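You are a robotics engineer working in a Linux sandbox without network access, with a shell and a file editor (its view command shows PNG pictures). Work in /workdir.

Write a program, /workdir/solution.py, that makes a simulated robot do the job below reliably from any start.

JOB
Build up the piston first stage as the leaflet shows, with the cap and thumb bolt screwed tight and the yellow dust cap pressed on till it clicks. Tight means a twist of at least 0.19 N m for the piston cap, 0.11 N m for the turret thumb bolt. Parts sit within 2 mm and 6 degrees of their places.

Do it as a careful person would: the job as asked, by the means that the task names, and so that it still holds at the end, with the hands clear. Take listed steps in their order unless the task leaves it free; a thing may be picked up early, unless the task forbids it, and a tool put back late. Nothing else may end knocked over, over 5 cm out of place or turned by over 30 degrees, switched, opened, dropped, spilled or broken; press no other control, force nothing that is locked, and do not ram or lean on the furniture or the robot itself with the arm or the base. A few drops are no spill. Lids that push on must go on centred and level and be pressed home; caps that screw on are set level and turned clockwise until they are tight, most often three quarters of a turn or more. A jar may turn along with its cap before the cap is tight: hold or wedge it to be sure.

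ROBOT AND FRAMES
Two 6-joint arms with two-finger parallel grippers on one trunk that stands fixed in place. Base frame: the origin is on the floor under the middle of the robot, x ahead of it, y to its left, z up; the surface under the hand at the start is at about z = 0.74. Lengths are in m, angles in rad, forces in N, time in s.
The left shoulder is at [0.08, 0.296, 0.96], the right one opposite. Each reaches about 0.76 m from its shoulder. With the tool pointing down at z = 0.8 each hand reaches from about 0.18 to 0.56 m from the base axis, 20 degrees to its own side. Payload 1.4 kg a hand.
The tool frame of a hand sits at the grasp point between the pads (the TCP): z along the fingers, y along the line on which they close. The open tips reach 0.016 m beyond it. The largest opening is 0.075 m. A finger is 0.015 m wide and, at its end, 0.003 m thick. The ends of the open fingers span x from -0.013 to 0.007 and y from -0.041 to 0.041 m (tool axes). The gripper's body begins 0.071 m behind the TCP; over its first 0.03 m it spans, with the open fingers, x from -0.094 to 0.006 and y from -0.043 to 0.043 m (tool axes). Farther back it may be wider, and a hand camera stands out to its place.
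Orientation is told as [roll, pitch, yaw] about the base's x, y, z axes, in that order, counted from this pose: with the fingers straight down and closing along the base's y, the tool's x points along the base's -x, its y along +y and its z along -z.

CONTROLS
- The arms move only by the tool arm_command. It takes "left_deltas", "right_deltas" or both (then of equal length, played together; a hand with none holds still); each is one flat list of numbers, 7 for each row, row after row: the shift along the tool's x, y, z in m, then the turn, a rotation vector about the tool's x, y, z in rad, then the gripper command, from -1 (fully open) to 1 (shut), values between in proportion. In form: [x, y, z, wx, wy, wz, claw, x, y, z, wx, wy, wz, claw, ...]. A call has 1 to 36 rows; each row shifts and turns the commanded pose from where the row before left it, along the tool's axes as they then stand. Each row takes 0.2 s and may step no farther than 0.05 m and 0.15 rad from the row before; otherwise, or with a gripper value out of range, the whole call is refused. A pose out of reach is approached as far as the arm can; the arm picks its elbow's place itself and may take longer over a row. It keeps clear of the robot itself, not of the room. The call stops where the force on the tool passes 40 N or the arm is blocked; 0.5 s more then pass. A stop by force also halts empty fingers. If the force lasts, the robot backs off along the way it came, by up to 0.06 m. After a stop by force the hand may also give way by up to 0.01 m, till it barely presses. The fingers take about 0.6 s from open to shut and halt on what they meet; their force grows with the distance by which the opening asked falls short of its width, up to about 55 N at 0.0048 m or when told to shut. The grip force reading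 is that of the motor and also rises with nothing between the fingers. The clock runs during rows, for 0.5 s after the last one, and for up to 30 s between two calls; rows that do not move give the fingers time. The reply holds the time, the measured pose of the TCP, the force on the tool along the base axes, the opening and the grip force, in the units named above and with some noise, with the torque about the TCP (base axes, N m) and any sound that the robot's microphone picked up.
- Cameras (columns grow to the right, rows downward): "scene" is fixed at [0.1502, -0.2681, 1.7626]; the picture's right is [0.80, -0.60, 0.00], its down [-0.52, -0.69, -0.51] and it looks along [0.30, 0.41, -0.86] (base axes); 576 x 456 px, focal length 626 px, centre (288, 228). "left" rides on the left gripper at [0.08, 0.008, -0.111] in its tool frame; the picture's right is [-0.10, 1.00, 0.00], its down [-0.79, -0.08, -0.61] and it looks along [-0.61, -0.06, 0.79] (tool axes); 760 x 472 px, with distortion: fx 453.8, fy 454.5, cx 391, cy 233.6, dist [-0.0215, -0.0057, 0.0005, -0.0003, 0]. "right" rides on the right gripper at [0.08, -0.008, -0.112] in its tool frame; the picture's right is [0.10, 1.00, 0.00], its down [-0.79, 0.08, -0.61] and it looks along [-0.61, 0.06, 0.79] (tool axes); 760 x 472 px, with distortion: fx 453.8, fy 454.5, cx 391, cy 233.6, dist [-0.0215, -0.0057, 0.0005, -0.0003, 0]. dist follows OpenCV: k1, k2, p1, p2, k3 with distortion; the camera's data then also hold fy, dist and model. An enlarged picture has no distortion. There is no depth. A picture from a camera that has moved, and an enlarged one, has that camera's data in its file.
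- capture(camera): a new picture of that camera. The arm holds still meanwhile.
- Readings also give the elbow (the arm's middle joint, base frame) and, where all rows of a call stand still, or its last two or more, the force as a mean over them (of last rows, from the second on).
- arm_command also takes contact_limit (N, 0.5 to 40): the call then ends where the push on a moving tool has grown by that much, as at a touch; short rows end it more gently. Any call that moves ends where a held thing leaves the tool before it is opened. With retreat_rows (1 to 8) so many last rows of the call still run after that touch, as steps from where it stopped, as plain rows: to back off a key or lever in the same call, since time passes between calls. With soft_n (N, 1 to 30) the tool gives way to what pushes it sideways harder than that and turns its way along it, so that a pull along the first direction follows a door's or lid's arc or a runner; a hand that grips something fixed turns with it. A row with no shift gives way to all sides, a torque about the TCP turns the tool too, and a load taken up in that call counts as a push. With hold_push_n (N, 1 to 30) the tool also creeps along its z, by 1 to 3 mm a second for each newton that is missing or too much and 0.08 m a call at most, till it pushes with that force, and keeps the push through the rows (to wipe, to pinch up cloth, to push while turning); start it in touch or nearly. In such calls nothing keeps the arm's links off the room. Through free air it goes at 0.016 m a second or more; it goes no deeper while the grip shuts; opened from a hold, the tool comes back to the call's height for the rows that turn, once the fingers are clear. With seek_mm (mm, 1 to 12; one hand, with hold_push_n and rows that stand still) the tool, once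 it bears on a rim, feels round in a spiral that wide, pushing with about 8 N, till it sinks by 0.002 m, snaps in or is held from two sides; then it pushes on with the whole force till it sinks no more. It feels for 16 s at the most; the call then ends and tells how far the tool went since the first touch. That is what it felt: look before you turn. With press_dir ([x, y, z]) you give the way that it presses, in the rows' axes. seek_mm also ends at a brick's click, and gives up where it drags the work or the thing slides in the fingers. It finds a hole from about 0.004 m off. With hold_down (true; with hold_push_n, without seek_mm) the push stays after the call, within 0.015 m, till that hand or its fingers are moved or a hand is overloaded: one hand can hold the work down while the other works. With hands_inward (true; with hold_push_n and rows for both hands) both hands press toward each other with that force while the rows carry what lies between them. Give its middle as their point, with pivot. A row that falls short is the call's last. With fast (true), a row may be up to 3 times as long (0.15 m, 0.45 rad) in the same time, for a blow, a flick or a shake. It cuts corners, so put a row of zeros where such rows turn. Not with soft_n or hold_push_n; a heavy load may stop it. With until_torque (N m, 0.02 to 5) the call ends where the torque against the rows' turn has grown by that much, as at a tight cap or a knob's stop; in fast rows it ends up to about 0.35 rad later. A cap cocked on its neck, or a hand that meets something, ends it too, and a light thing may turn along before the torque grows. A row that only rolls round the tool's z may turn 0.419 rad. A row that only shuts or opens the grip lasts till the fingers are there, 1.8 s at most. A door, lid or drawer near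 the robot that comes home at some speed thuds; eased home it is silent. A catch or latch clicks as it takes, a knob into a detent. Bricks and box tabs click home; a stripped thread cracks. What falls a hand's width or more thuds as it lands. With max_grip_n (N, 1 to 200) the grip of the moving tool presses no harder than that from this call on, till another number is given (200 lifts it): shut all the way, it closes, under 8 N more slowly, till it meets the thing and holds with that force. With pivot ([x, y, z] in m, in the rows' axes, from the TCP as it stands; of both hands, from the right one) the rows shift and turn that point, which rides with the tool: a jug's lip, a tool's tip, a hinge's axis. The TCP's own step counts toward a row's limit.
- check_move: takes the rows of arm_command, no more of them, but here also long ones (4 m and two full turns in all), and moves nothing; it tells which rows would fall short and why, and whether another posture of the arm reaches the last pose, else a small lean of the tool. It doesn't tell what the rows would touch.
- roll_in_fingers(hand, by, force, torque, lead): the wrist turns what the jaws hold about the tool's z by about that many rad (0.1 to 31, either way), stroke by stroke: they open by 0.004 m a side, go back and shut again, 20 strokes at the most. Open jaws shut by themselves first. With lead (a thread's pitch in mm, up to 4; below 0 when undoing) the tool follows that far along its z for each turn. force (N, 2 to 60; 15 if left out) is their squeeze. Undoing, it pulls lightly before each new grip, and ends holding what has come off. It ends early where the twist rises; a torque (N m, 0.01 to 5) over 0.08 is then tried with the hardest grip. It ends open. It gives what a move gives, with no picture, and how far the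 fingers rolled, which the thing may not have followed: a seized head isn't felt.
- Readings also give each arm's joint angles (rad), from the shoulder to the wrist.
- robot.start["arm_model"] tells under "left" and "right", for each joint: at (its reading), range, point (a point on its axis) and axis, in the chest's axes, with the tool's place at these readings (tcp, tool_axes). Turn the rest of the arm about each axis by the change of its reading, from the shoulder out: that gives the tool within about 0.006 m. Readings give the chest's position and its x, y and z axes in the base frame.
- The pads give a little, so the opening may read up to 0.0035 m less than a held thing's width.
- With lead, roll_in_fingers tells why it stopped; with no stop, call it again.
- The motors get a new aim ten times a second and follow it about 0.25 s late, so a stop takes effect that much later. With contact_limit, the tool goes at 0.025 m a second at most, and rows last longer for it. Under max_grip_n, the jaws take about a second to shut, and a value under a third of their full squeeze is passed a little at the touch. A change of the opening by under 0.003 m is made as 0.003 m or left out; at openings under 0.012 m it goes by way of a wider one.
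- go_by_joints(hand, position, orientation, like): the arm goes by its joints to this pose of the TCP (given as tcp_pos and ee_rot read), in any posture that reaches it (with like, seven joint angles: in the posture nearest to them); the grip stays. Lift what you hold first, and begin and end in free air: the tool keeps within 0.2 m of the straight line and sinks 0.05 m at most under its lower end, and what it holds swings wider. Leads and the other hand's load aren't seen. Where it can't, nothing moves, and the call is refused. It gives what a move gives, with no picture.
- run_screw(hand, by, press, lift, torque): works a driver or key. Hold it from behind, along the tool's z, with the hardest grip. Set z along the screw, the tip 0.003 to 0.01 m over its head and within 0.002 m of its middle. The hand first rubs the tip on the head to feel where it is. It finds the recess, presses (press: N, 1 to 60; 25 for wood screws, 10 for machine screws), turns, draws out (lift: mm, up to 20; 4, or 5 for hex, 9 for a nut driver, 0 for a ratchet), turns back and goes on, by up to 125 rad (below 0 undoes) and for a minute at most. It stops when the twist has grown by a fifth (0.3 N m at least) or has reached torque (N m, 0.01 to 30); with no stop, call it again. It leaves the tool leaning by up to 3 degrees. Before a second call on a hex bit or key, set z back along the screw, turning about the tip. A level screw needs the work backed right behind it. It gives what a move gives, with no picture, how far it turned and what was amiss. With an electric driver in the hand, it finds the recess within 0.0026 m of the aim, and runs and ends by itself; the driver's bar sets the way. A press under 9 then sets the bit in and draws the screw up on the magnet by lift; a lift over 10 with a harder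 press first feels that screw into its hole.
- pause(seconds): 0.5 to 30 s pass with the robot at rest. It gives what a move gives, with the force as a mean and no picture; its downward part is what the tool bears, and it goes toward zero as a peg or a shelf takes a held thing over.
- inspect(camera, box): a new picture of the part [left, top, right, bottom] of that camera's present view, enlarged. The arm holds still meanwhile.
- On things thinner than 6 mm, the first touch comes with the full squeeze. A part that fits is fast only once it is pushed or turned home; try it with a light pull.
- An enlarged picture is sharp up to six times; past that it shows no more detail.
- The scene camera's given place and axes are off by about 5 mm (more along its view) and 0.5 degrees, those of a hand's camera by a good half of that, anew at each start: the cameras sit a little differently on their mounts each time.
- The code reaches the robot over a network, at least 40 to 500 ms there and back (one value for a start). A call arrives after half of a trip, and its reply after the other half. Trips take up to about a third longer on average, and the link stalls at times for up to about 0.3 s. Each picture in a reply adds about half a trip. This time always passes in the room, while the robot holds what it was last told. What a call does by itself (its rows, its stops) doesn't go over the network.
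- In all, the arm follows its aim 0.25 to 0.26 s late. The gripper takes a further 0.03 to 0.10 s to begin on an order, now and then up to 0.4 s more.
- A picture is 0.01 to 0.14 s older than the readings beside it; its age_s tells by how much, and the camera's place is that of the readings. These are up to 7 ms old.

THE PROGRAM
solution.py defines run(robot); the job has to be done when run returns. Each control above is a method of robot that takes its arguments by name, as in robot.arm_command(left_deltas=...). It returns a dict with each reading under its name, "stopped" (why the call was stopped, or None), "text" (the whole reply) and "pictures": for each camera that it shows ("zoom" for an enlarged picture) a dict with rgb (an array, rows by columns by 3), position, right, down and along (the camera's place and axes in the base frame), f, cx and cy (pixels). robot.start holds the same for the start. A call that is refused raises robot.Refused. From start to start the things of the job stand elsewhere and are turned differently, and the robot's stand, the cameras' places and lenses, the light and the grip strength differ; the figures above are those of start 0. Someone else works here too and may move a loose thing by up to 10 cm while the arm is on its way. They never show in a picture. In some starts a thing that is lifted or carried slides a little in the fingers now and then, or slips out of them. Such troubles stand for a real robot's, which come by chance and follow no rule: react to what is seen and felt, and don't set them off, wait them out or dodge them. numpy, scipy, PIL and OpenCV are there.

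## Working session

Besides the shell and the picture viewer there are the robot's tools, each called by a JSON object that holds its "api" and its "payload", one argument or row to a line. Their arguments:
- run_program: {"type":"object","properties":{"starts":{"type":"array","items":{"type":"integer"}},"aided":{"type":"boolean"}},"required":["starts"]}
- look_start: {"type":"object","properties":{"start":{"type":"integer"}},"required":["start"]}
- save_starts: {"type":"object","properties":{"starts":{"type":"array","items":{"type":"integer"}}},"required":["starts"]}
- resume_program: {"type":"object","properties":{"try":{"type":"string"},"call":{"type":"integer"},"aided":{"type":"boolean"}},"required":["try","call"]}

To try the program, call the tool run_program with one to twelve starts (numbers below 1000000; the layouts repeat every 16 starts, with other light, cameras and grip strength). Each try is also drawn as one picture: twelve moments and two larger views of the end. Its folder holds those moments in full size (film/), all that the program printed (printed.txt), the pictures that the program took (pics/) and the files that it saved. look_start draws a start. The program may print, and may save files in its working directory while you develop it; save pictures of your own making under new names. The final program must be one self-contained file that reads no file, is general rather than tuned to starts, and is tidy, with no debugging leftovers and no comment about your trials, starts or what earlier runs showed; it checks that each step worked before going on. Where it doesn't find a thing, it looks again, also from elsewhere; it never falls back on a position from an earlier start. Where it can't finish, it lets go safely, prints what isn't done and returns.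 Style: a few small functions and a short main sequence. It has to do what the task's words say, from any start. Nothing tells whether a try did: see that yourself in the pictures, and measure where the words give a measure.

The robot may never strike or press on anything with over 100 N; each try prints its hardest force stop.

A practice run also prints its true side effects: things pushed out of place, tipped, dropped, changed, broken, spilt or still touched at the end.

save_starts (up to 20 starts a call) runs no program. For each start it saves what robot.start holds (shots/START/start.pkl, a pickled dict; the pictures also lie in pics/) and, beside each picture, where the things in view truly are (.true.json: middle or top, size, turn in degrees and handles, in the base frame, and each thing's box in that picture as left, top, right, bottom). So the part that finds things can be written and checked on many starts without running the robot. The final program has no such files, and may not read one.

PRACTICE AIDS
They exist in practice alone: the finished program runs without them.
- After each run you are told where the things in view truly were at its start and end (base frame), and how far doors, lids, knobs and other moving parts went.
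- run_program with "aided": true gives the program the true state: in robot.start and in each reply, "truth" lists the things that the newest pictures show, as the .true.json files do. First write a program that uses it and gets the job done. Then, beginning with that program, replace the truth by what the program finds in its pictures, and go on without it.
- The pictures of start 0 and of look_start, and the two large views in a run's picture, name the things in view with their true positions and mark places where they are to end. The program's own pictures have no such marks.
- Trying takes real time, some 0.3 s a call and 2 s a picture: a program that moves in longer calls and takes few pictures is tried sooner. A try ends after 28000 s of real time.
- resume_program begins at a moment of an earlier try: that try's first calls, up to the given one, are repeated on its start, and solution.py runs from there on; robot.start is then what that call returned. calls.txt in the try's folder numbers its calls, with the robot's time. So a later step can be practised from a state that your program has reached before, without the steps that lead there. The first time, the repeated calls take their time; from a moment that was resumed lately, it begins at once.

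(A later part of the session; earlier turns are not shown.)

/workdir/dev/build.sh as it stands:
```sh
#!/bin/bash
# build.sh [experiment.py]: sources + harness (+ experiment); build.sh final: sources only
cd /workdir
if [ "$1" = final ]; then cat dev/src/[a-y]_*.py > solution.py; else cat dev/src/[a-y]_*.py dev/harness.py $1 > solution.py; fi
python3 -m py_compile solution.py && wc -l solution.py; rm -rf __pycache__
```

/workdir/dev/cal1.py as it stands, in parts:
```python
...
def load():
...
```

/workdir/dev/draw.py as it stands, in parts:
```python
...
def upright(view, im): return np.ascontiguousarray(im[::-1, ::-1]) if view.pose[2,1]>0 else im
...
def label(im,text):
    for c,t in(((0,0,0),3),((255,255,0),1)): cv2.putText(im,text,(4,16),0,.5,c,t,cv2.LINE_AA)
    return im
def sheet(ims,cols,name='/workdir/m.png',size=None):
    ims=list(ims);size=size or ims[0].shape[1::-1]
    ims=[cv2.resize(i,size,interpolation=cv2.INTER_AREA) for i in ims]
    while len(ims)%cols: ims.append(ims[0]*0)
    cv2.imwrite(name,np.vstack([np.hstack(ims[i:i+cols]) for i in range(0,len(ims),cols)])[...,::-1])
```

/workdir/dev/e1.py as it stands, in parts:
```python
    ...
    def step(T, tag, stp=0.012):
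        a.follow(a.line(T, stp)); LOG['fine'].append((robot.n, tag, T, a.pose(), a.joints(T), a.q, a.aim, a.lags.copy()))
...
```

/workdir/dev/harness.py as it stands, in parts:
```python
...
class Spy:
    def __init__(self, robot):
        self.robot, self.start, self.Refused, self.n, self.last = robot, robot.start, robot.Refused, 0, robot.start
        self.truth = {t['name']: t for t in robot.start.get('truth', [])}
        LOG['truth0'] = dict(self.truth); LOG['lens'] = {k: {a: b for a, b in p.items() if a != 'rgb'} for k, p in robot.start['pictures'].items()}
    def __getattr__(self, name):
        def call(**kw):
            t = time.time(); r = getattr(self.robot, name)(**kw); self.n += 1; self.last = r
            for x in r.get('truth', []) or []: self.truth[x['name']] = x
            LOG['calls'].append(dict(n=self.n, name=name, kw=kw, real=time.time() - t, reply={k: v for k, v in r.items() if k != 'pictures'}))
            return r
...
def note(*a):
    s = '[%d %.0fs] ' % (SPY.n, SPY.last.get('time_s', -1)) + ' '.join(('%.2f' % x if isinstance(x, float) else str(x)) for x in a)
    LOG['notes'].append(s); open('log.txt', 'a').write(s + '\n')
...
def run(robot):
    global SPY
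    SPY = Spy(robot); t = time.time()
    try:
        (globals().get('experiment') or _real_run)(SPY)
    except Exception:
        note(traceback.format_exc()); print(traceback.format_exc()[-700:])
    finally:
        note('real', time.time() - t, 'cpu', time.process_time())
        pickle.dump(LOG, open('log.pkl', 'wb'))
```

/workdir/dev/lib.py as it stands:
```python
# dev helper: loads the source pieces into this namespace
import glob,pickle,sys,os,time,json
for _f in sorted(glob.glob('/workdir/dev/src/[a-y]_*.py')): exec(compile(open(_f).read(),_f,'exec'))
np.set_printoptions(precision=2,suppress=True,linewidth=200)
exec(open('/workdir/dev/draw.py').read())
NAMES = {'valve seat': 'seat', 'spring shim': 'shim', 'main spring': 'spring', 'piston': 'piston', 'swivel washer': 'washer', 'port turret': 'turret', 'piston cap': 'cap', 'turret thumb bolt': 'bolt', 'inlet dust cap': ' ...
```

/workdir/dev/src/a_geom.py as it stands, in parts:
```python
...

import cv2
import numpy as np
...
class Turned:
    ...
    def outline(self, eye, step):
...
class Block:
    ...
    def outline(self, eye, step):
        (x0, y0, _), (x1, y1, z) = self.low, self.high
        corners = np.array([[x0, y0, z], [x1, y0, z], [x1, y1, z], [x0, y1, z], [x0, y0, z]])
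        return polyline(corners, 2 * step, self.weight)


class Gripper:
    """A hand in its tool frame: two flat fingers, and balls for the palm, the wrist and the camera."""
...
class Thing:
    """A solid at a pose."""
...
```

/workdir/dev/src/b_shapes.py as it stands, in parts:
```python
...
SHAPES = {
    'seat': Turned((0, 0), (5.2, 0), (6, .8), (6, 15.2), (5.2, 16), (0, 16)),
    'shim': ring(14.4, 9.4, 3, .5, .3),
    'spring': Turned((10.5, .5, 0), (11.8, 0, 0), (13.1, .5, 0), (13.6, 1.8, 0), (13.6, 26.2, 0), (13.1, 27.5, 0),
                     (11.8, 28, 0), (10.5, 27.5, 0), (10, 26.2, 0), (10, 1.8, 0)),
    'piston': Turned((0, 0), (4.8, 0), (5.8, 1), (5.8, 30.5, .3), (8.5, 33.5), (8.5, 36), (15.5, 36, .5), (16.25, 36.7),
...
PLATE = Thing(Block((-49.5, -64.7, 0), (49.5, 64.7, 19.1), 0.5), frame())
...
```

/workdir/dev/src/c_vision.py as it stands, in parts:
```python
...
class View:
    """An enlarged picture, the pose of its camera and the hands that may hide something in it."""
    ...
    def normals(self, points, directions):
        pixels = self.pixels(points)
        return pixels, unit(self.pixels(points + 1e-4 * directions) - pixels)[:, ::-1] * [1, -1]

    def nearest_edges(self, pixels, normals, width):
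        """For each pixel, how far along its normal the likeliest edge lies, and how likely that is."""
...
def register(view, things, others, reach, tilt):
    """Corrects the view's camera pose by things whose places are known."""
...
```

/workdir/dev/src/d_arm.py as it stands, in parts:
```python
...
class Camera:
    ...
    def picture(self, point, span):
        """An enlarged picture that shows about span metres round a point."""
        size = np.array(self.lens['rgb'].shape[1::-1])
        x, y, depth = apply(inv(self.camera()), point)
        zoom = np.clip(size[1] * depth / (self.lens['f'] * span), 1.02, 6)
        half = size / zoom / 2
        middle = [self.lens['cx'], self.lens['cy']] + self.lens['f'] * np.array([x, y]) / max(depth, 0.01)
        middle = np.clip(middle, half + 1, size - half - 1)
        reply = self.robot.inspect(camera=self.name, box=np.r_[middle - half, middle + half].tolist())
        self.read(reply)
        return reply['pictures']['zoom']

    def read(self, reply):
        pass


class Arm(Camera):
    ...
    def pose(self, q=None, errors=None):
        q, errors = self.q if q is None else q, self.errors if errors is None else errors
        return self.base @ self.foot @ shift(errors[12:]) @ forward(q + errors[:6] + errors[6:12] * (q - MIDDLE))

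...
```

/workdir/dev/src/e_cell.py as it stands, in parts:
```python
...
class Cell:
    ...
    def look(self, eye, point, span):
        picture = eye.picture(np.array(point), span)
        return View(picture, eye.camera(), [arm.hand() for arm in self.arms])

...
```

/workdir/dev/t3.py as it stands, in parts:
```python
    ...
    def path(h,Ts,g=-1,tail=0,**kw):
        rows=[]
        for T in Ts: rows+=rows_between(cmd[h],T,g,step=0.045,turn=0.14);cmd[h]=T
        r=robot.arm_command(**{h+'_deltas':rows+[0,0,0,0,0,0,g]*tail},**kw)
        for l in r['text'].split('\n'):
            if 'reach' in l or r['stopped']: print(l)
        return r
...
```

{"api": "run_program", "payload": {
  "starts": [0,1,2,3,4,5,6,10],
  "aided": true
}}

```text
start 0: the program ran to its end; ended at 10 s after 6 calls; force stops 0; side effects: none; picture: runs/008_start0/film.png
truly, at the start (base frame, m): valve seat middle [0.357, 0.113, 0.748], turned 148.0 degrees; spring shim middle [0.435, 0.26, 0.761], turned -90.0 degrees; main spring middle [0.624, 0.32, 0.765], turned 59.0 degrees; piston middle [0.446, 0.173, 0.773], turned 70.0 degrees; swivel washer middle [0.43, -0.055, 0.761], turned -90.0 degrees; port turret middle [0.39, 0.049, 0.762], turned -77.0 degrees; piston cap middle [0.45, 0.341, 0.772], turned 9.0 degrees; turret thumb bolt middle [0.633, 0.242, 0.763], turned -47.0 degrees; inlet dust cap middle [0.61, -0.133, 0.761], turned 71.0 degrees; first stage body middle [0.53, 0.07, 0.794], turned -90.0 degrees; first stage job board middle [0.505, 0.07, 0.755], turned -90.0 degrees; red hose middle [0.652, -0.473, 0.744]; blue hose middle [0.652, -0.355, 0.744]
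truly, at the end (base frame, m): valve seat middle [0.357, 0.113, 0.748], turned 148.0 degrees; spring shim middle [0.435, 0.26, 0.761], turned -90.0 degrees; main spring middle [0.624, 0.32, 0.765], turned 59.0 degrees; piston middle [0.446, 0.173, 0.773], turned 70.0 degrees; swivel washer middle [0.43, -0.055, 0.761], turned -90.0 degrees; port turret middle [0.39, 0.049, 0.762], turned -77.0 degrees; piston cap middle [0.45, 0.341, 0.772], turned 9.0 degrees; turret thumb bolt middle [0.633, 0.242, 0.763], turned -47.0 degrees; inlet dust cap middle [0.61, -0.133, 0.761], turned 71.0 degrees; first stage body middle [0.53, 0.07, 0.794], turned -90.0 degrees; first stage job board middle [0.505, 0.07, 0.755], turned -90.0 degrees; first stage leaflet middle [0.766, 0.019, 0.873], turned -92.0 degrees
 experiment
    cell = set_up(robot)
  File "solution.py", line 671, in set_up
    calibrate(cell, arm)
    ~~~~~~~~~^^^^^^^^^^^
  File "solution.py", line 641, in calibrate
    view = cell.look(arm, arm.pose()[:3, 3], 0.07)
  File "solution.py", line 699, in _spy_look
    v = _look(self, eye, point, span)
  File "solution.py", line 556, in look
    picture = eye.picture(np.array(point), span)
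  File "solution.py", line 422, in picture
    self.read(reply)
    ~~~~~~~~~^^^^^^^
  File "solution.py", line 442, in read
    axes = Rotation.from_euler('xyz', reply[self.name + '_ee_rot']).as_matrix() @ DOWN
                                      ~~~~~^^^^^^^^^^^^^^^^^^^^^^^
KeyError: 'left_ee_rot'

start 1: the program ran to its end; ended at 11 s after 6 calls; force stops 0; side effects: none; picture: runs/008_start1/film.png
truly, at the start (base frame, m): valve seat middle [0.373, 0.092, 0.759], turned -152.0 degrees; spring shim middle [0.285, 0.11, 0.761], turned -90.0 degrees; main spring middle [0.305, 0.046, 0.765], turned -167.0 degrees; piston middle [0.223, -0.199, 0.773], turned -169.0 degrees; swivel washer middle [0.28, -0.205, 0.761], turned -90.0 degrees; port turret middle [0.471, -0.305, 0.762], turned 177.0 degrees; piston cap middle [0.217, 0.06, 0.772], turned 123.0 degrees; turret thumb bolt middle [0.45, -0.353, 0.763], turned 100.0 degrees; inlet dust cap middle [0.255, -0.095, 0.761], turned -47.0 degrees; first stage body middle [0.38, -0.08, 0.794], turned -90.0 degrees; first stage job board middle [0.355, -0.08, 0.755], turned -90.0 degrees; first stage leaflet middle [0.632, -0.097, 0.873], turned -94.0 degrees; blue hose middle [0.502, -0.505, 0.744]; blue hose plug middle [0.607, -0.473, 0.747], turned -90.0 degrees
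truly, at the end (base frame, m): valve seat middle [0.373, 0.092, 0.759], turned -152.0 degrees; spring shim middle [0.285, 0.11, 0.761], turned -90.0 degrees; main spring middle [0.305, 0.046, 0.765], turned -167.0 degrees; piston middle [0.223, -0.199, 0.773], turned -169.0 degrees; swivel washer middle [0.28, -0.205, 0.761], turned -90.0 degrees; port turret middle [0.471, -0.305, 0.762], turned 177.0 degrees; piston cap middle [0.217, 0.06, 0.772], turned 123.0 degrees; turret thumb bolt middle [0.45, -0.353, 0.763], turned 100.0 degrees; inlet dust cap middle [0.255, -0.095, 0.761], turned -47.0 degrees; first stage body middle [0.38, -0.08, 0.794], turned -90.0 degrees; first stage leaflet middle [0.632, -0.097, 0.873], turned -94.0 degrees; first stage job board middle [0.355, -0.08, 0.755], turned -90.0 degrees; blue hose middle [0.502, -0.505, 0.744]
 experiment
    cell = set_up(robot)
  File "solution.py", line 671, in set_up
    calibrate(cell, arm)
    ~~~~~~~~~^^^^^^^^^^^
  File "solution.py", line 641, in calibrate
    view = cell.look(arm, arm.pose()[:3, 3], 0.07)
  File "solution.py", line 699, in _spy_look
    v = _look(self, eye, point, span)
  File "solution.py", line 556, in look
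    picture = eye.picture(np.array(point), span)
  File "solution.py", line 422, in picture
    self.read(reply)
    ~~~~~~~~~^^^^^^^
  File "solution.py", line 442, in read
    axes = Rotation.from_euler('xyz', reply[self.name + '_ee_rot']).as_matrix() @ DOWN
                                      ~~~~~^^^^^^^^^^^^^^^^^^^^^^^
KeyError: 'left_ee_rot'

start 2: the program ran to its end; ended at 9 s after 6 calls; force stops 0; side effects: none; picture: runs/008_start2/film.png
truly, at the start (base frame, m): valve seat middle [0.539, 0.128, 0.759], turned 127.0 degrees; spring shim middle [0.335, 0.16, 0.761], turned -90.0 degrees; main spring middle [0.31, -0.056, 0.765], turned -171.0 degrees; piston middle [0.356, 0.339, 0.762], turned 124.0 degrees; swivel washer middle [0.33, -0.155, 0.761], turned -90.0 degrees; port turret middle [0.368, -0.274, 0.762], turned 174.0 degrees; piston cap middle [0.4, 0.198, 0.772], turned 25.0 degrees; turret thumb bolt middle [0.426, -0.211, 0.763], turned -106.0 degrees; inlet dust cap middle [0.482, -0.15, 0.761], turned -59.0 degrees; first stage body middle [0.43, -0.03, 0.794], turned -90.0 degrees; first stage job board middle [0.405, -0.03, 0.755], turned -90.0 degrees; first stage leaflet middle [0.673, 0.021, 0.873], turned -89.0 degrees
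truly, at the end (base frame, m): valve seat middle [0.539, 0.128, 0.759], turned 127.0 degrees; spring shim middle [0.335, 0.16, 0.761], turned -90.0 degrees; main spring middle [0.31, -0.056, 0.765], turned -171.0 degrees; piston middle [0.356, 0.339, 0.762], turned 124.0 degrees; swivel washer middle [0.33, -0.155, 0.761], turned -90.0 degrees; port turret middle [0.368, -0.274, 0.762], turned 174.0 degrees; piston cap middle [0.4, 0.198, 0.772], turned 25.0 degrees; turret thumb bolt middle [0.426, -0.211, 0.763], turned -106.0 degrees; inlet dust cap middle [0.482, -0.15, 0.761], turned -59.0 degrees; first stage body middle [0.43, -0.03, 0.794], turned -90.0 degrees; first stage job board middle [0.405, -0.03, 0.755], turned -90.0 degrees; first stage leaflet middle [0.673, 0.021, 0.873], turned -89.0 degrees
 experiment
    cell = set_up(robot)
  File "solution.py", line 671, in set_up
    calibrate(cell, arm)
    ~~~~~~~~~^^^^^^^^^^^
  File "solution.py", line 641, in calibrate
    view = cell.look(arm, arm.pose()[:3, 3], 0.07)
  File "solution.py", line 699, in _spy_look
    v = _look(self, eye, point, span)
  File "solution.py", line 556, in look
    picture = eye.picture(np.array(point), span)
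  File "solution.py", line 422, in picture
    self.read(reply)
    ~~~~~~~~~^^^^^^^
  File "solution.py", line 442, in read
    axes = Rotation.from_euler('xyz', reply[self.name + '_ee_rot']).as_matrix() @ DOWN
                                      ~~~~~^^^^^^^^^^^^^^^^^^^^^^^
KeyError: 'left_ee_rot'

start 3: the program ran to its end; ended at 11 s after 6 calls; force stops 0; side effects: none; picture: runs/008_start3/film.png
truly, at the start (base frame, m): valve seat middle [0.642, 0.141, 0.759], turned -149.0 degrees; spring shim middle [0.435, 0.21, 0.761], turned -90.0 degrees; main spring middle [0.336, 0.091, 0.753], turned -84.0 degrees; piston middle [0.417, 0.089, 0.773], turned -7.0 degrees; swivel washer middle [0.43, -0.105, 0.761], turned -90.0 degrees; port turret middle [0.417, -0.24, 0.762], turned -36.0 degrees; piston cap middle [0.622, 0.048, 0.772], turned 178.0 degrees; turret thumb bolt middle [0.505, 0.208, 0.763], turned 110.0 degrees; inlet dust cap middle [0.418, -0.059, 0.761], turned -82.0 degrees; first stage body middle [0.53, 0.02, 0.794], turned -90.0 degrees; first stage job board middle [0.505, 0.02, 0.755], turned -90.0 degrees
truly, at the end (base frame, m): valve seat middle [0.642, 0.141, 0.759], turned -149.0 degrees; spring shim middle [0.435, 0.21, 0.761], turned -90.0 degrees; main spring middle [0.336, 0.091, 0.753], turned -84.0 degrees; piston middle [0.417, 0.089, 0.773], turned -7.0 degrees; swivel washer middle [0.43, -0.105, 0.761], turned -90.0 degrees; port turret middle [0.417, -0.24, 0.762], turned -36.0 degrees; piston cap middle [0.622, 0.048, 0.772], turned 178.0 degrees; turret thumb bolt middle [0.505, 0.208, 0.763], turned 110.0 degrees; inlet dust cap middle [0.418, -0.059, 0.761], turned -82.0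 degrees; first stage job board middle [0.505, 0.02, 0.755], turned -90.0 degrees; first stage body middle [0.53, 0.02, 0.794], turned -90.0 degrees
 experiment
    cell = set_up(robot)
  File "solution.py", line 671, in set_up
    calibrate(cell, arm)
    ~~~~~~~~~^^^^^^^^^^^
  File "solution.py", line 641, in calibrate
    view = cell.look(arm, arm.pose()[:3, 3], 0.07)
  File "solution.py", line 699, in _spy_look
    v = _look(self, eye, point, span)
  File "solution.py", line 556, in look
    picture = eye.picture(np.array(point), span)
  File "solution.py", line 422, in picture
    self.read(reply)
    ~~~~~~~~~^^^^^^^
  File "solution.py", line 442, in read
    axes = Rotation.from_euler('xyz', reply[self.name + '_ee_rot']).as_matrix() @ DOWN
                                      ~~~~~^^^^^^^^^^^^^^^^^^^^^^^
KeyError: 'left_ee_rot'

start 4: the program ran to its end; ended at 11 s after 6 calls; force stops 0; side effects: none; picture: runs/008_start4/film.png
truly, at the start (base frame, m): valve seat middle [0.312, 0.2, 0.759], turned -54.0 degrees; spring shim middle [0.335, 0.16, 0.761], turned -90.0 degrees; main spring middle [0.36, 0.116, 0.765], turned -84.0 degrees; piston middle [0.498, 0.211, 0.773], turned -179.0 degrees; swivel washer middle [0.33, -0.155, 0.761], turned -90.0 degrees; port turret middle [0.255, -0.063, 0.758], turned -105.0 degrees; piston cap middle [0.296, 0.02, 0.772], turned 78.0 degrees; turret thumb bolt middle [0.534, 0.157, 0.763], turned -74.0 degrees; inlet dust cap middle [0.269, -0.238, 0.761], turned -158.0 degrees; first stage body middle [0.43, -0.03, 0.794], turned -90.0 degrees; first stage job board middle [0.405, -0.03, 0.755], turned -90.0 degrees; first stage leaflet middle [0.692, -0.107, 0.873], turned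 -96.0 degrees
truly, at the end (base frame, m): valve seat middle [0.312, 0.2, 0.759], turned -54.0 degrees; spring shim middle [0.335, 0.16, 0.761], turned -90.0 degrees; main spring middle [0.36, 0.116, 0.765], turned -84.0 degrees; piston middle [0.498, 0.211, 0.773], turned -179.0 degrees; swivel washer middle [0.33, -0.155, 0.761], turned -90.0 degrees; port turret middle [0.255, -0.063, 0.758], turned -105.0 degrees; piston cap middle [0.296, 0.02, 0.772], turned 78.0 degrees; turret thumb bolt middle [0.534, 0.157, 0.763], turned -74.0 degrees; first stage body middle [0.43, -0.03, 0.794], turned -90.0 degrees; first stage job board middle [0.405, -0.03, 0.755], turned -90.0 degrees; first stage leaflet middle [0.692, -0.107, 0.873], turned -96.0 degrees
 experiment
    cell = set_up(robot)
  File "solution.py", line 671, in set_up
    calibrate(cell, arm)
    ~~~~~~~~~^^^^^^^^^^^
  File "solution.py", line 641, in calibrate
    view = cell.look(arm, arm.pose()[:3, 3], 0.07)
  File "solution.py", line 699, in _spy_look
    v = _look(self, eye, point, span)
  File "solution.py", line 556, in look
    picture = eye.picture(np.array(point), span)
  File "solution.py", line 422, in picture
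    self.read(reply)
    ~~~~~~~~~^^^^^^^
  File "solution.py", line 442, in read
    axes = Rotation.from_euler('xyz', reply[self.name + '_ee_rot']).as_matrix() @ DOWN
                                      ~~~~~^^^^^^^^^^^^^^^^^^^^^^^
KeyError: 'left_ee_rot'

start 5: the program ran to its end; ended at 10 s after 6 calls; force stops 0; side effects: none; picture: runs/008_start5/film.png
truly, at the start (base frame, m): valve seat middle [0.406, 0.307, 0.759], turned -8.0 degrees; spring shim middle [0.335, 0.26, 0.761], turned -90.0 degrees; main spring middle [0.344, 0.159, 0.765], turned 100.0 degrees; piston middle [0.268, 0.326, 0.773], turned 89.0 degrees; swivel washer middle [0.33, -0.055, 0.761], turned -90.0 degrees; port turret middle [0.305, 0.026, 0.762], turned 32.0 degrees; piston cap middle [0.265, 0.165, 0.772], turned 79.0 degrees; turret thumb bolt middle [0.294, -0.194, 0.763], turned 54.0 degrees; inlet dust cap middle [0.485, -0.118, 0.761], turned -43.0 degrees; first stage body middle [0.43, 0.07, 0.794], turned -90.0 degrees; first stage job board middle [0.405, 0.07, 0.755], turned -90.0 degrees; first stage leaflet middle [0.688, 0.145, 0.873], turned -91.0 degrees
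truly, at the end (base frame, m): valve seat middle [0.406, 0.307, 0.759], turned -8.0 degrees; spring shim middle [0.335, 0.26, 0.761], turned -90.0 degrees; main spring middle [0.344, 0.159, 0.765], turned 100.0 degrees; piston middle [0.268, 0.326, 0.773], turned 89.0 degrees; swivel washer middle [0.33, -0.055, 0.761], turned -90.0 degrees; port turret middle [0.305, 0.026, 0.762], turned 32.0 degrees; piston cap middle [0.265, 0.165, 0.772], turned 79.0 degrees; turret thumb bolt middle [0.294, -0.194, 0.763], turned 54.0 degrees; inlet dust cap middle [0.485, -0.118, 0.761], turned -43.0 degrees; first stage body middle [0.43, 0.07, 0.794], turned -90.0 degrees; first stage job board middle [0.405, 0.07, 0.755], turned -90.0 degrees; first stage leaflet middle [0.688, 0.145, 0.873], turned -91.0 degrees; red hose middle [0.552, -0.473, 0.744]
 experiment
    cell = set_up(robot)
  File "solution.py", line 671, in set_up
    calibrate(cell, arm)
    ~~~~~~~~~^^^^^^^^^^^
  File "solution.py", line 641, in calibrate
    view = cell.look(arm, arm.pose()[:3, 3], 0.07)
  File "solution.py", line 699, in _spy_look
    v = _look(self, eye, point, span)
  File "solution.py", line 556, in look
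    picture = eye.picture(np.array(point), span)
  File "solution.py", line 422, in picture
    self.read(reply)
    ~~~~~~~~~^^^^^^^
  File "solution.py", line 442, in read
    axes = Rotation.from_euler('xyz', reply[self.name + '_ee_rot']).as_matrix() @ DOWN
                                      ~~~~~^^^^^^^^^^^^^^^^^^^^^^^
KeyError: 'left_ee_rot'

start 6: the program ran to its end; ended at 13 s after 6 calls; force stops 0; side effects: none; picture: runs/008_start6/film.png
truly, at the start (base frame, m): valve seat middle [0.588, 0.026, 0.759], turned -100.0 degrees; spring shim middle [0.385, 0.16, 0.761], turned -90.0 degrees; main spring middle [0.285, 0.194, 0.753], turned -89.0 degrees; piston middle [0.417, 0.217, 0.773], turned -104.0 degrees; swivel washer middle [0.38, -0.155, 0.761], turned -90.0 degrees; port turret middle [0.563, -0.154, 0.762], turned -86.0 degrees; piston cap middle [0.579, 0.167, 0.772], turned -2.0 degrees; turret thumb bolt middle [0.327, -0.258, 0.763], turned 104.0 degrees; inlet dust cap middle [0.351, -0.056, 0.761], turned 34.0 degrees; first stage body middle [0.48, -0.03, 0.794], turned -90.0 degrees; first stage job board middle [0.455, -0.03, 0.755], turned -90.0 degrees
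truly, at the end (base frame, m): valve seat middle [0.588, 0.026, 0.759], turned -100.0 degrees; spring shim middle [0.385, 0.16, 0.761], turned -90.0 degrees; main spring middle [0.285, 0.194, 0.753], turned -89.0 degrees; piston middle [0.417, 0.217, 0.773], turned -104.0 degrees; swivel washer middle [0.38, -0.155, 0.761], turned -90.0 degrees; port turret middle [0.563, -0.154, 0.762], turned -86.0 degrees; piston cap middle [0.579, 0.167, 0.772], turned -2.0 degrees; inlet dust cap middle [0.351, -0.056, 0.761], turned 34.0 degrees; first stage body middle [0.48, -0.03, 0.794], turned -90.0 degrees; first stage job board middle [0.455, -0.03, 0.755], turned -90.0 degrees; first stage leaflet middle [0.71, -0.03, 0.873], turned -90.0 degrees
 experiment
    cell = set_up(robot)
  File "solution.py", line 671, in set_up
    calibrate(cell, arm)
    ~~~~~~~~~^^^^^^^^^^^
  File "solution.py", line 641, in calibrate
    view = cell.look(arm, arm.pose()[:3, 3], 0.07)
  File "solution.py", line 699, in _spy_look
    v = _look(self, eye, point, span)
  File "solution.py", line 556, in look
    picture = eye.picture(np.array(point), span)
  File "solution.py", line 422, in picture
    self.read(reply)
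    ~~~~~~~~~^^^^^^^
  File "solution.py", line 442, in read
    axes = Rotation.from_euler('xyz', reply[self.name + '_ee_rot']).as_matrix() @ DOWN
                                      ~~~~~^^^^^^^^^^^^^^^^^^^^^^^
KeyError: 'left_ee_rot'

start 10: the program ran to its end; ended at 13 s after 6 calls; force stops 0; side effects: none; picture: runs/008_start10/film.png
truly, at the start (base frame, m): valve seat middle [0.207, -0.051, 0.748], turned -143.0 degrees; spring shim middle [0.285, 0.11, 0.761], turned -90.0 degrees; main spring middle [0.317, 0.036, 0.765], turned -71.0 degrees; piston middle [0.269, -0.059, 0.773], turned 23.0 degrees; swivel washer middle [0.28, -0.205, 0.761], turned -90.0 degrees; port turret middle [0.245, -0.292, 0.762], turned -17.0 degrees; piston cap middle [0.277, 0.196, 0.772], turned -40.0 degrees; turret thumb bolt middle [0.413, -0.203, 0.763], turned -77.0 degrees; inlet dust cap middle [0.413, -0.266, 0.761], turned -102.0 degrees; first stage body middle [0.38, -0.08, 0.794], turned -90.0 degrees; first stage job board middle [0.355, -0.08, 0.755], turned -90.0 degrees; first stage leaflet middle [0.629, -0.136, 0.873], turned -95.0 degrees
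truly, at the end (base frame, m): valve seat middle [0.207, -0.051, 0.748], turned -143.0 degrees; spring shim middle [0.285, 0.11, 0.761], turned -90.0 degrees; main spring middle [0.317, 0.036, 0.765], turned -71.0 degrees; piston middle [0.269, -0.059, 0.773], turned 23.0 degrees; swivel washer middle [0.28, -0.205, 0.761], turned -90.0 degrees; port turret middle [0.245, -0.292, 0.762], turned -17.0 degrees; piston cap middle [0.277, 0.196, 0.772], turned -40.0 degrees; turret thumb bolt middle [0.413, -0.203, 0.763], turned -77.0 degrees; inlet dust cap middle [0.413, -0.266, 0.761], turned -102.0 degrees; first stage body middle [0.38, -0.08, 0.794], turned -90.0 degrees; first stage job board middle [0.355, -0.08, 0.755], turned -90.0 degrees; first stage leaflet middle [0.629, -0.136, 0.873], turned -95.0 degrees; blue hose middle [0.503, -0.505, 0.744]
 experiment
    cell = set_up(robot)
  File "solution.py", line 671, in set_up
    calibrate(cell, arm)
    ~~~~~~~~~^^^^^^^^^^^
  File "solution.py", line 641, in calibrate
    view = cell.look(arm, arm.pose()[:3, 3], 0.07)
  File "solution.py", line 699, in _spy_look
    v = _look(self, eye, point, span)
  File "solution.py", line 556, in look
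    picture = eye.picture(np.array(point), span)
  File "solution.py", line 422, in picture
    self.read(reply)
    ~~~~~~~~~^^^^^^^
  File "solution.py", line 442, in read
    axes = Rotation.from_euler('xyz', reply[self.name + '_ee_rot']).as_matrix() @ DOWN
                                      ~~~~~^^^^^^^^^^^^^^^^^^^^^^^
KeyError: 'left_ee_rot'
```

```bash
cd /workdir
cat runs/008_start0/log.txt | head -2; python3 - <<'E'
import pickle,numpy as np
np.set_printoptions(precision=1,suppress=True,linewidth=200)
L=pickle.load(open('runs/007_start2/log.pkl','rb'))
for l in L[:22]:
    j=np.array(l[7]);jj=np.array([-j[0],j[1],j[3],j[4],j[5]-np.pi/2,j[6]])
    print(l[0],(l[2]-L[0][2])*1000,(np.array(l[7])-L[0][7])[[0,1,3,4,5,6]]*1000,(l[4][:3,3]-L[0][4][:3,3])*1000)
print(L[0][2]*1000,L[0][7])
L=pickle.load(open('runs/008_start0/log.pkl','rb'))
print(L['calls'][-1]['reply'].keys(),L['calls'][-1]['reply']['text'][:400]); print([round(c['real'],1) for c in L['calls']])
print(L['calls'][-2]['reply']['text'])
E
```

```text
[0 0s] files True /workdir/runs/008_start0 2
[6 -1s] Traceback (most recent call last):
start [0. 0. 0. 0. 0. 0.] [0. 0. 0. 0. 0. 0.] [0. 0. 0.]
zero [ 0.2 -0.2  0.3 -0.1 -0.1 -0.2] [0. 0. 0. 0. 0. 0.] [0.  0.1 0. ]
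zero [ 0.1 -0.5  1.  -0.5 -0.  -0. ] [0. 0. 0. 0. 0. 0.] [-0.1  0.1 -0.1]
zero [-0.3 -0.5  1.1 -0.6  0.2  0.3] [0. 0. 0. 0. 0. 0.] [-0.2  0.  -0.1]
zero [-0.3 -0.5  1.4 -0.9  0.2  0.3] [2. 0. 0. 0. 0. 0.] [-0.2  0.  -0.2]
zero [-0.5  0.1  0.7  0.2  0.2  0.4] [2. 0. 0. 0. 0. 0.] [-0.3  0.  -0.3]
zero [-0.5  0.1  0.7  0.2  0.2  0.4] [2. 0. 0. 0. 0. 0.] [-0.3  0.  -0.3]
zero [-0.8  0.1  1.2 -0.2  0.4  0.7] [2. 0. 0. 0. 0. 0.] [-0.4 -0.1 -0.4]
zero [-0.8  0.2  1.5 -0.6  0.4  0.7] [2. 0. 0. 0. 0. 0.] [-0.4 -0.1 -0.5]
pause [-1.4 -1.   3.4 -1.3  0.7  1.3] [2. 0. 0. 0. 0. 0.] [-0.8 -0.1 -0.6]
pause [-1.6 -0.2  2.4 -0.3 -0.3 -0.3] [2. 0. 0. 0. 0. 0.] [-0.9 -0.2 -0.7]
pause [-1.7 -0.4  3.2 -0.7 -0.2 -0.2] [2. 2. 0. 0. 0. 0.] [-1.  -0.2 -0.8]
z [-1.8  1.8  8.  -6.8  0.3  0.8] [ 2.  2.  5. -5.  0.  0.] [-1.  -0.2 -2.8]
z [ -2.4   3.6  11.9 -14.5   0.2   0.4] [  2.   6.   8. -12.   0.   0.] [-0.6 -0.8 -4.2]
z [ -1.8   4.5  16.4 -19.9  -0.1  -0.1] [  2.   6.  12. -17.   0.   0.] [-0.5 -0.6 -5.6]
z [ -2.    7.4  19.9 -26.3  -0.1  -0. ] [  2.   9.  15. -24.   0.   0.] [-0.2 -0.9 -7.4]
z [ -2.    9.   23.4 -31.5  -0.    0. ] [  2.  11.  19. -30.   0.   0.] [-0.1 -1.  -8.8]
z [ -1.7  10.3  25.4 -34.7  -0.2  -0.2] [  2.  13.  22. -33.   0.   0.] [ 0.1 -1.  -9.7]
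z [ -2.1  11.4  29.1 -41.5   0.1   0.1] [  2.  14.  24. -38.   0.   0.] [  0.4  -1.4 -10.8]
z [ -1.6  12.5  39.  -48.5  -0.3  -0.3] [  2.  14.  36. -49.  -2.   0.] [ -0.5  -0.5 -13.9]
z [ -2.3  13.7  41.7 -53.4   0.1   0.3] [  4.  14.  42. -54.   0.   0.] [ -0.4  -0.9 -14.9]
z [ -2.3  15.4  44.9 -58.2   0.1   0.3] [  4.  16.  43. -58.   0.   0.] [ -0.3  -1.  -16.2]
[-635.9  285.1 1699.4  644.9   31.5   40. ] [0.635, 0.284, 0.0, 1.702, 0.644, 1.602, 0.04]
dict_keys(['stopped', 'text', '2.03 times; it has an f, cx and cy of its own', 'truth']) 2.03 times; it has an f, cx and cy of its own
[3.8, 4.0, 1.1, 1.1, 5.9, 1.3]
time_s: 9.3
left_tcp_pos: [0.4075, 0.1262, 0.9333]
left_ee_rot: [0.0, -0.426, -0.438]
left_wrist_force: [1.0, 0.5, -0.1]
left_wrist_torque: [-0.02, 0.02, -0.01]
left_grip_width: 0.075
left_finger_force: 0.0
left_joint angles: [0.466, 0.234, 0.0, 1.763, 0.719, 1.583, 0.024]
left_elbow: [0.1329, 0.2629, 1.217]
right_tcp_pos: [0.2215, -0.448, 1.0496]
right_ee_rot: [0.005, -0.288, -0.75]
right_wrist_force: [-0.2, 0.3, -0.3]
right_wrist_torque: [-0.01, 0.0, 0.05]
right_grip_width: 0.075
right_finger_force: 0.1
right_joint angles: [-0.745, -0.257, 0.0, 1.756, 1.354, 1.567, 0.005]
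right_elbow: [0.0251, -0.2679, 1.215]
left joints allow a turn about the tool's z of: [2.094, -2.094]
chest position: [-0.0, -0.0002, 0.9598]
chest axes: [[1.0, 0.0, 0.0], [0.0, 1.0, 0.0], [0.0, 0.0, 1.0]]
```

```bash
cd /workdir
python3 - <<'E'
s=open('dev/src/d_arm.py').read()
s=s.replace("""        reply = self.robot.inspect(camera=self.name, box=np.r_[middle - half, middle + half].tolist())
        self.read(reply)
        return reply['pictures']['zoom']

    def read(self, reply):
        pass
""","""        box = np.r_[middle - half, middle + half].tolist()
        return self.robot.inspect(camera=self.name, box=box)['pictures']['zoom']
""")
open('dev/src/d_arm.py','w').write(s)
s=open('dev/harness.py').read()
s=s.replace("self.n += 1; self.last = r","self.n += 1; self.last = r; self.t = r.get('time_s', self.t)").replace("        self.truth = {","        self.t = 0; self.truth = {").replace("SPY.last.get('time_s', -1)","SPY.t")
s=s.replace("print(traceback.format_exc()[-700:])","print('EXC', traceback.format_exc()[-150:])")
open('dev/harness.py','w').write(s)
s=open('dev/e1.py').read()
s+="""        if k % 4 == 2:
            robot.pause(seconds=6); step(a.pose(), ('creep', k, 0))
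            v = cell.look(a, 0.07 * Z, 0.07); register(v, cell.stack, [], .008, .012)
"""
s=s.replace("robot.pause(seconds=6); step(a.pose(), ('creep', k, 0))","a.read(robot.pause(seconds=6))")
open('dev/e1.py','w').write(s)
E
sed -i 's/^import cv2$/import cv2/' dev/src/a_geom.py; dev/build.sh dev/e1.py
```

```text
760 solution.py
```

{"api": "run_program", "payload": {
  "starts": [2],
  "aided": true
}}

```text
start 2: the program ran to its end; ended at 76 s after 56 calls; force stops 0; side effects: none; picture: runs/009_start2/film.png
truly, at the start (base frame, m): valve seat middle [0.539, 0.128, 0.759], turned 127.0 degrees; spring shim middle [0.335, 0.16, 0.761], turned -90.0 degrees; main spring middle [0.31, -0.056, 0.765], turned -171.0 degrees; piston middle [0.356, 0.339, 0.762], turned 124.0 degrees; swivel washer middle [0.33, -0.155, 0.761], turned -90.0 degrees; port turret middle [0.368, -0.274, 0.762], turned 174.0 degrees; piston cap middle [0.4, 0.198, 0.772], turned 25.0 degrees; turret thumb bolt middle [0.426, -0.211, 0.763], turned -106.0 degrees; inlet dust cap middle [0.482, -0.15, 0.761], turned -59.0 degrees; first stage body middle [0.43, -0.03, 0.794], turned -90.0 degrees; first stage job board middle [0.405, -0.03, 0.755], turned -90.0 degrees; first stage leaflet middle [0.673, 0.021, 0.873], turned -89.0 degrees
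truly, at the end (base frame, m): valve seat middle [0.539, 0.128, 0.759], turned 127.0 degrees; spring shim middle [0.335, 0.16, 0.761], turned -90.0 degrees; main spring middle [0.31, -0.056, 0.765], turned -171.0 degrees; piston middle [0.356, 0.339, 0.762], turned 124.0 degrees; swivel washer middle [0.33, -0.155, 0.761], turned -90.0 degrees; port turret middle [0.368, -0.274, 0.762], turned 174.0 degrees; piston cap middle [0.4, 0.198, 0.772], turned 25.0 degrees; turret thumb bolt middle [0.426, -0.211, 0.763], turned -106.0 degrees; inlet dust cap middle [0.482, -0.15, 0.761], turned -59.0 degrees
EXC ine 743, in experiment
    a = cell.arms[B[1] < 0.0]
        ~~~~~~~~~^^^^^^^^^^^^
TypeError: list indices must be integers or slices, not numpy.bool
```

```bash
cd /workdir; cat runs/009_start2/log.txt
```

```text
[0 0s] files True /workdir/runs/009_start2 2
[28 46s] origin err [-0.83 -5.6   0.  ]
[28 46s] left [-33.74  15.78 -16.73 105.77  -8.1   90.79 -15.95   3.82   6.8    6.83   4.73  -1.14  24.76   9.09  -2.7 ] 5
[28 46s] right [ 25.13  11.51  -6.33  29.78 -48.83  22.26 -16.39   6.24   2.62   0.78  -3.29   0.56   5.4   -3.18   0.17] 5
[56 75s] Traceback (most recent call last):
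  File "solution.py", line 717, in run
    (globals().get('experiment') or _real_run)(SPY)
    ~~~~~~~~~~~~~~~~~~~~~~~~~~~~~~~~~~~~~~~~~~^^^^^
  File "solution.py", line 743, in experiment
    a = cell.arms[B[1] < 0.0]
        ~~~~~~~~~^^^^^^^^^^^^
TypeError: list indices must be integers or slices, not numpy.bool

[56 75s] real 217.40 cpu 6.01
```

```bash
cd /workdir; cat > dev/lg.py <<'E'
import sys;sys.path.insert(0,'/workdir/dev')
from lib import *
def load(run):
    d=glob.glob(f'/workdir/runs/{run}*')[0];L=pickle.load(open(d+'/log.pkl','rb'));L['dir']=d;return L
def solid(n):
    if isinstance(n,tuple): return Gripper(n[1])
    return PLATE.solid if n=='plate' else SHAPES.get(n)
def things(lst): return [Thing(solid(n),p) for n,p in lst if solid(n) is not None]
def view(L,r,pose=None):
    pic=dict(r['pic']);pic['rgb']=cv2.imread('%s/pics/%03d_zoom.png'%(L['dir'],r['n']+L.get('n0',0)))[...,::-1].copy()
    return View(pic,r['pose0'] if pose is None else pose,[Thing(Gripper(g),p) for g,p in r['hands']])
def shown(L,r,scale=1):
    """picture with the last fit of each group drawn"""
    v=view(L,r);im=(255*(v.rgb/255.)**.75).astype(np.uint8);last={}
    for f in r['fits']: last[str(f['things'][0][0])]=f
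    txt='%d %s'%(r['n'],r['eye'])
    for k,f in last.items():
        v.pose=f['cam'];g=things(f['things']);hs=v.hands
        if 'hand' in k: v.hands=[]
        if not g: continue
        rows=v.outline(g,things(f['others']));v.hands=hs;txt+=' %s:%.2f'%(k[:7],f['score'])
        if len(rows)<2: continue
        uv,n=v.normals(rows[:,:3],rows[:,3:6]);_,ok=v.nearest_edges(uv,n,1.2)
        for (a,b),o in zip(uv,ok): cv2.circle(im,(int(a*16),int(b*16)),18,(0,255,0) if o>.25 else (255,0,255),-1,cv2.LINE_AA,4)
    return label(upright(v,im),txt)
def show(L,ns=None,cols=3,size=(608,378)):
    sheet([shown(L,r) for r in L['views'] if ns is None or r['n'] in ns],cols,size=size)
if __name__=='__main__':
    L=load(sys.argv[1]);a,b=int(sys.argv[2]),int(sys.argv[3]);cols=int(sys.argv[4]) if len(sys.argv)>4 else 3
    show(L,range(a,b+1),cols,(1824//cols,1134//cols))
E
python3 - <<'E'
import pickle
L=pickle.load(open('runs/009_start2/log.pkl','rb'))
print([(c['name'][:3],len(list(c['kw'].values())[0])//7 if c['name'][0]=='a' else '',round(c['real'],1)) for c in L['calls']])
E
python3 dev/lg.py 009 0 28 4
```

```text
[('arm', 10, 5.5), ('arm', 9, 5.5), ('ins', '', 1.4), ('ins', '', 1.6), ('arm', 16, 9.2), ('ins', '', 1.6), ('ins', '', 1.9), ('arm', 10, 6.8), ('ins', '', 2.2), ('arm', 9, 6.3), ('ins', '', 2.0), ('arm', 12, 7.8), ('ins', '', 2.1), ('arm', 5, 4.2), ('ins', '', 1.5), ('arm', 21, 11.8), ('arm', 14, 8.3), ('ins', '', 1.4), ('ins', '', 1.7), ('arm', 9, 5.8), ('ins', '', 2.0), ('arm', 8, 5.8), ('ins', '', 1.5), ('arm', 13, 8.4), ('ins', '', 2.0), ('arm', 8, 5.6), ('ins', '', 1.4), ('arm', 19, 10.6), ('ins', '', 1.6), ('arm', 17, 9.0), ('ins', '', 1.5), ('arm', 8, 5.3), ('ins', '', 1.8), ('arm', 7, 4.7), ('ins', '', 1.4), ('arm', 7, 4.7), ('ins', '', 1.6), ('arm', 15, 8.3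), ('arm', 15, 8.8), ('ins', '', 1.6), ('arm', 9, 5.2), ('ins', '', 2.0), ('arm', 7, 4.5), ('ins', '', 1.4), ('arm', 7, 4.7), ('ins', '', 1.4), ('arm', 14, 7.3), ('ins', '', 1.6), ('ins', '', 1.0), ('ins', '', 0.9), ('ins', '', 0.9), ('ins', '', 0.8), ('ins', '', 0.9), ('ins', '', 1.0), ('ins', '', 1.3), ('ins', '', 1.0)][ WARN:0@0.318] global loadsave.cpp:275 findDecoder imread_('/workdir/runs/009_start2/pics/004_zoom.png'): can't open/read file: check file path/integrity
Traceback (most recent call last):
  File "/workdir/dev/lg.py", line 30, in <module>
    show(L,range(a,b+1),cols,(1824//cols,1134//cols))
    ~~~~^^^^^^^^^^^^^^^^^^^^^^^^^^^^^^^^^^^^^^^^^^^^^
  File "/workdir/dev/lg.py", line 27, in show
    sheet([shown(L,r) for r in L['views'] if ns is None or r['n'] in ns],cols,size=size)
           ~~~~~^^^^^
  File "/workdir/dev/lg.py", line 14, in shown
    v=view(L,r);im=(255*(v.rgb/255.)**.75).astype(np.uint8);last={}
  File "/workdir/dev/lg.py", line 10, in view
    pic=dict(r['pic']);pic['rgb']=cv2.imread('%s/pics/%03d_zoom.png'%(L['dir'],r['n']+L.get('n0',0)))[...,::-1].copy()
                                  ~~~~~~~~~~~~~~~~~~~~~~~~~~~~~~~~~~~~~~~~~~~~~~~~~~~~~~~~~~~~~~~~~~~^^^^^^^^^^
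TypeError: 'NoneType' object is not subscriptable
```

View /workdir/m.png

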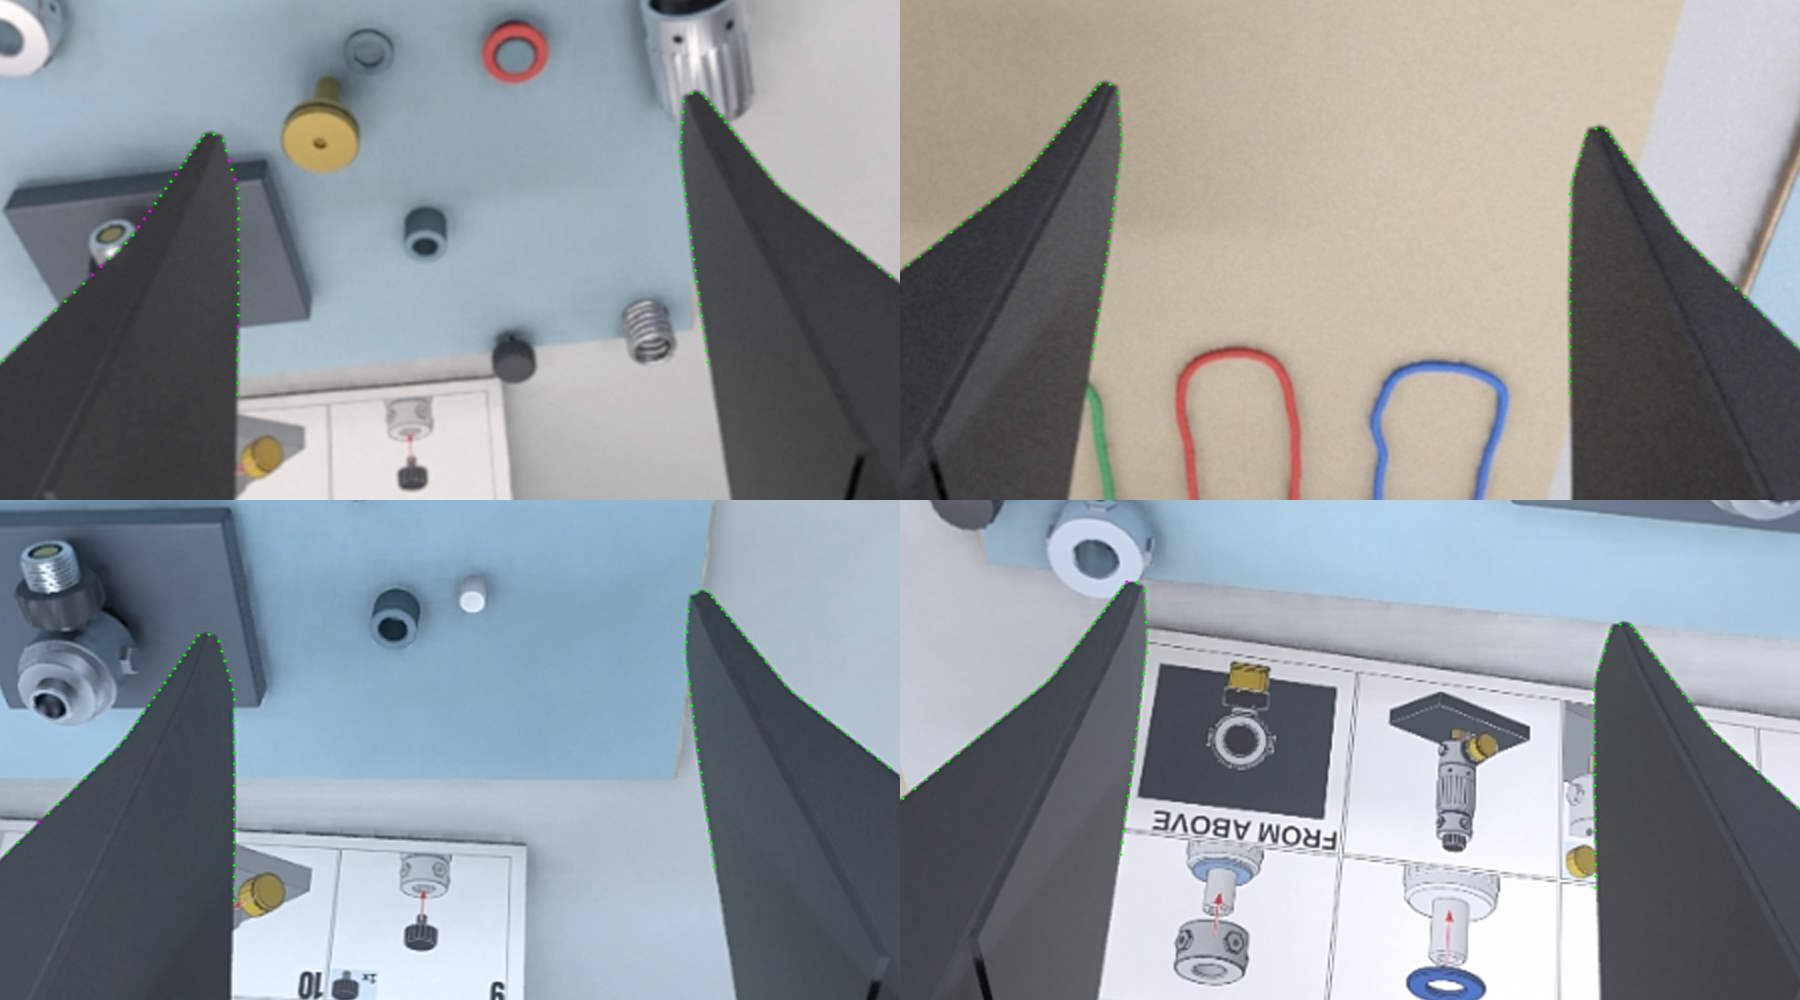

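```bash
cd /workdir; ls runs/009_start2/pics | grep png | tr '\n' ' '; head -12 runs/009_start2/calls.txt
```

```text
000_left.png 000_right.png 000_scene.png 003_zoom.png 005_zoom.png 007_zoom.png 008_zoom.png 011_zoom.png 013_zoom.png 016_zoom.png 018_zoom.png 022_zoom.png 023_zoom.png 026_zoom.png 028_zoom.png 031_zoom.png 033_zoom.png 036_zoom.png 038_zoom.png 041_zoom.png 043_zoom.png 045_zoom.png 049_zoom.png 052_zoom.png 054_zoom.png 056_zoom.png 059_zoom.png 060_zoom.png 061_zoom.png 062_zoom.png 063_zoom.png 064_zoom.png 065_zoom.png 066_zoom.png 067_zoom.png 1 2.6 s arm_command
2 5.0 s arm_command
3 5.0 s inspect
4 5.2 s inspect
5 9.3 s arm_command
6 9.4 s inspect
7 9.6 s inspect
8 12.4 s arm_command
9 12.5 s inspect
10 15.2 s arm_command
11 15.3 s inspect
12 18.7 s arm_command
```

```bash
cd /workdir; python3 - <<'E'
s=open('dev/lg.py').read()
s=s.replace("L['dir']=d;return L","L['dir']=d\n    for r,f in zip(L['views'],sorted(glob.glob(d+'/pics/*_zoom.png'),key=lambda f:int(f.split('/')[-1].split('_')[0]))[-len(L['views']):]): r['file']=f\n    return L")
s=s.replace("cv2.imread('%s/pics/%03d_zoom.png'%(L['dir'],r['n']+L.get('n0',0)))","cv2.imread(r['file'])")
open('dev/lg.py','w').write(s)
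E
rm m.png; python3 dev/lg.py 009 0 29 4
```

```text
(no output)
```

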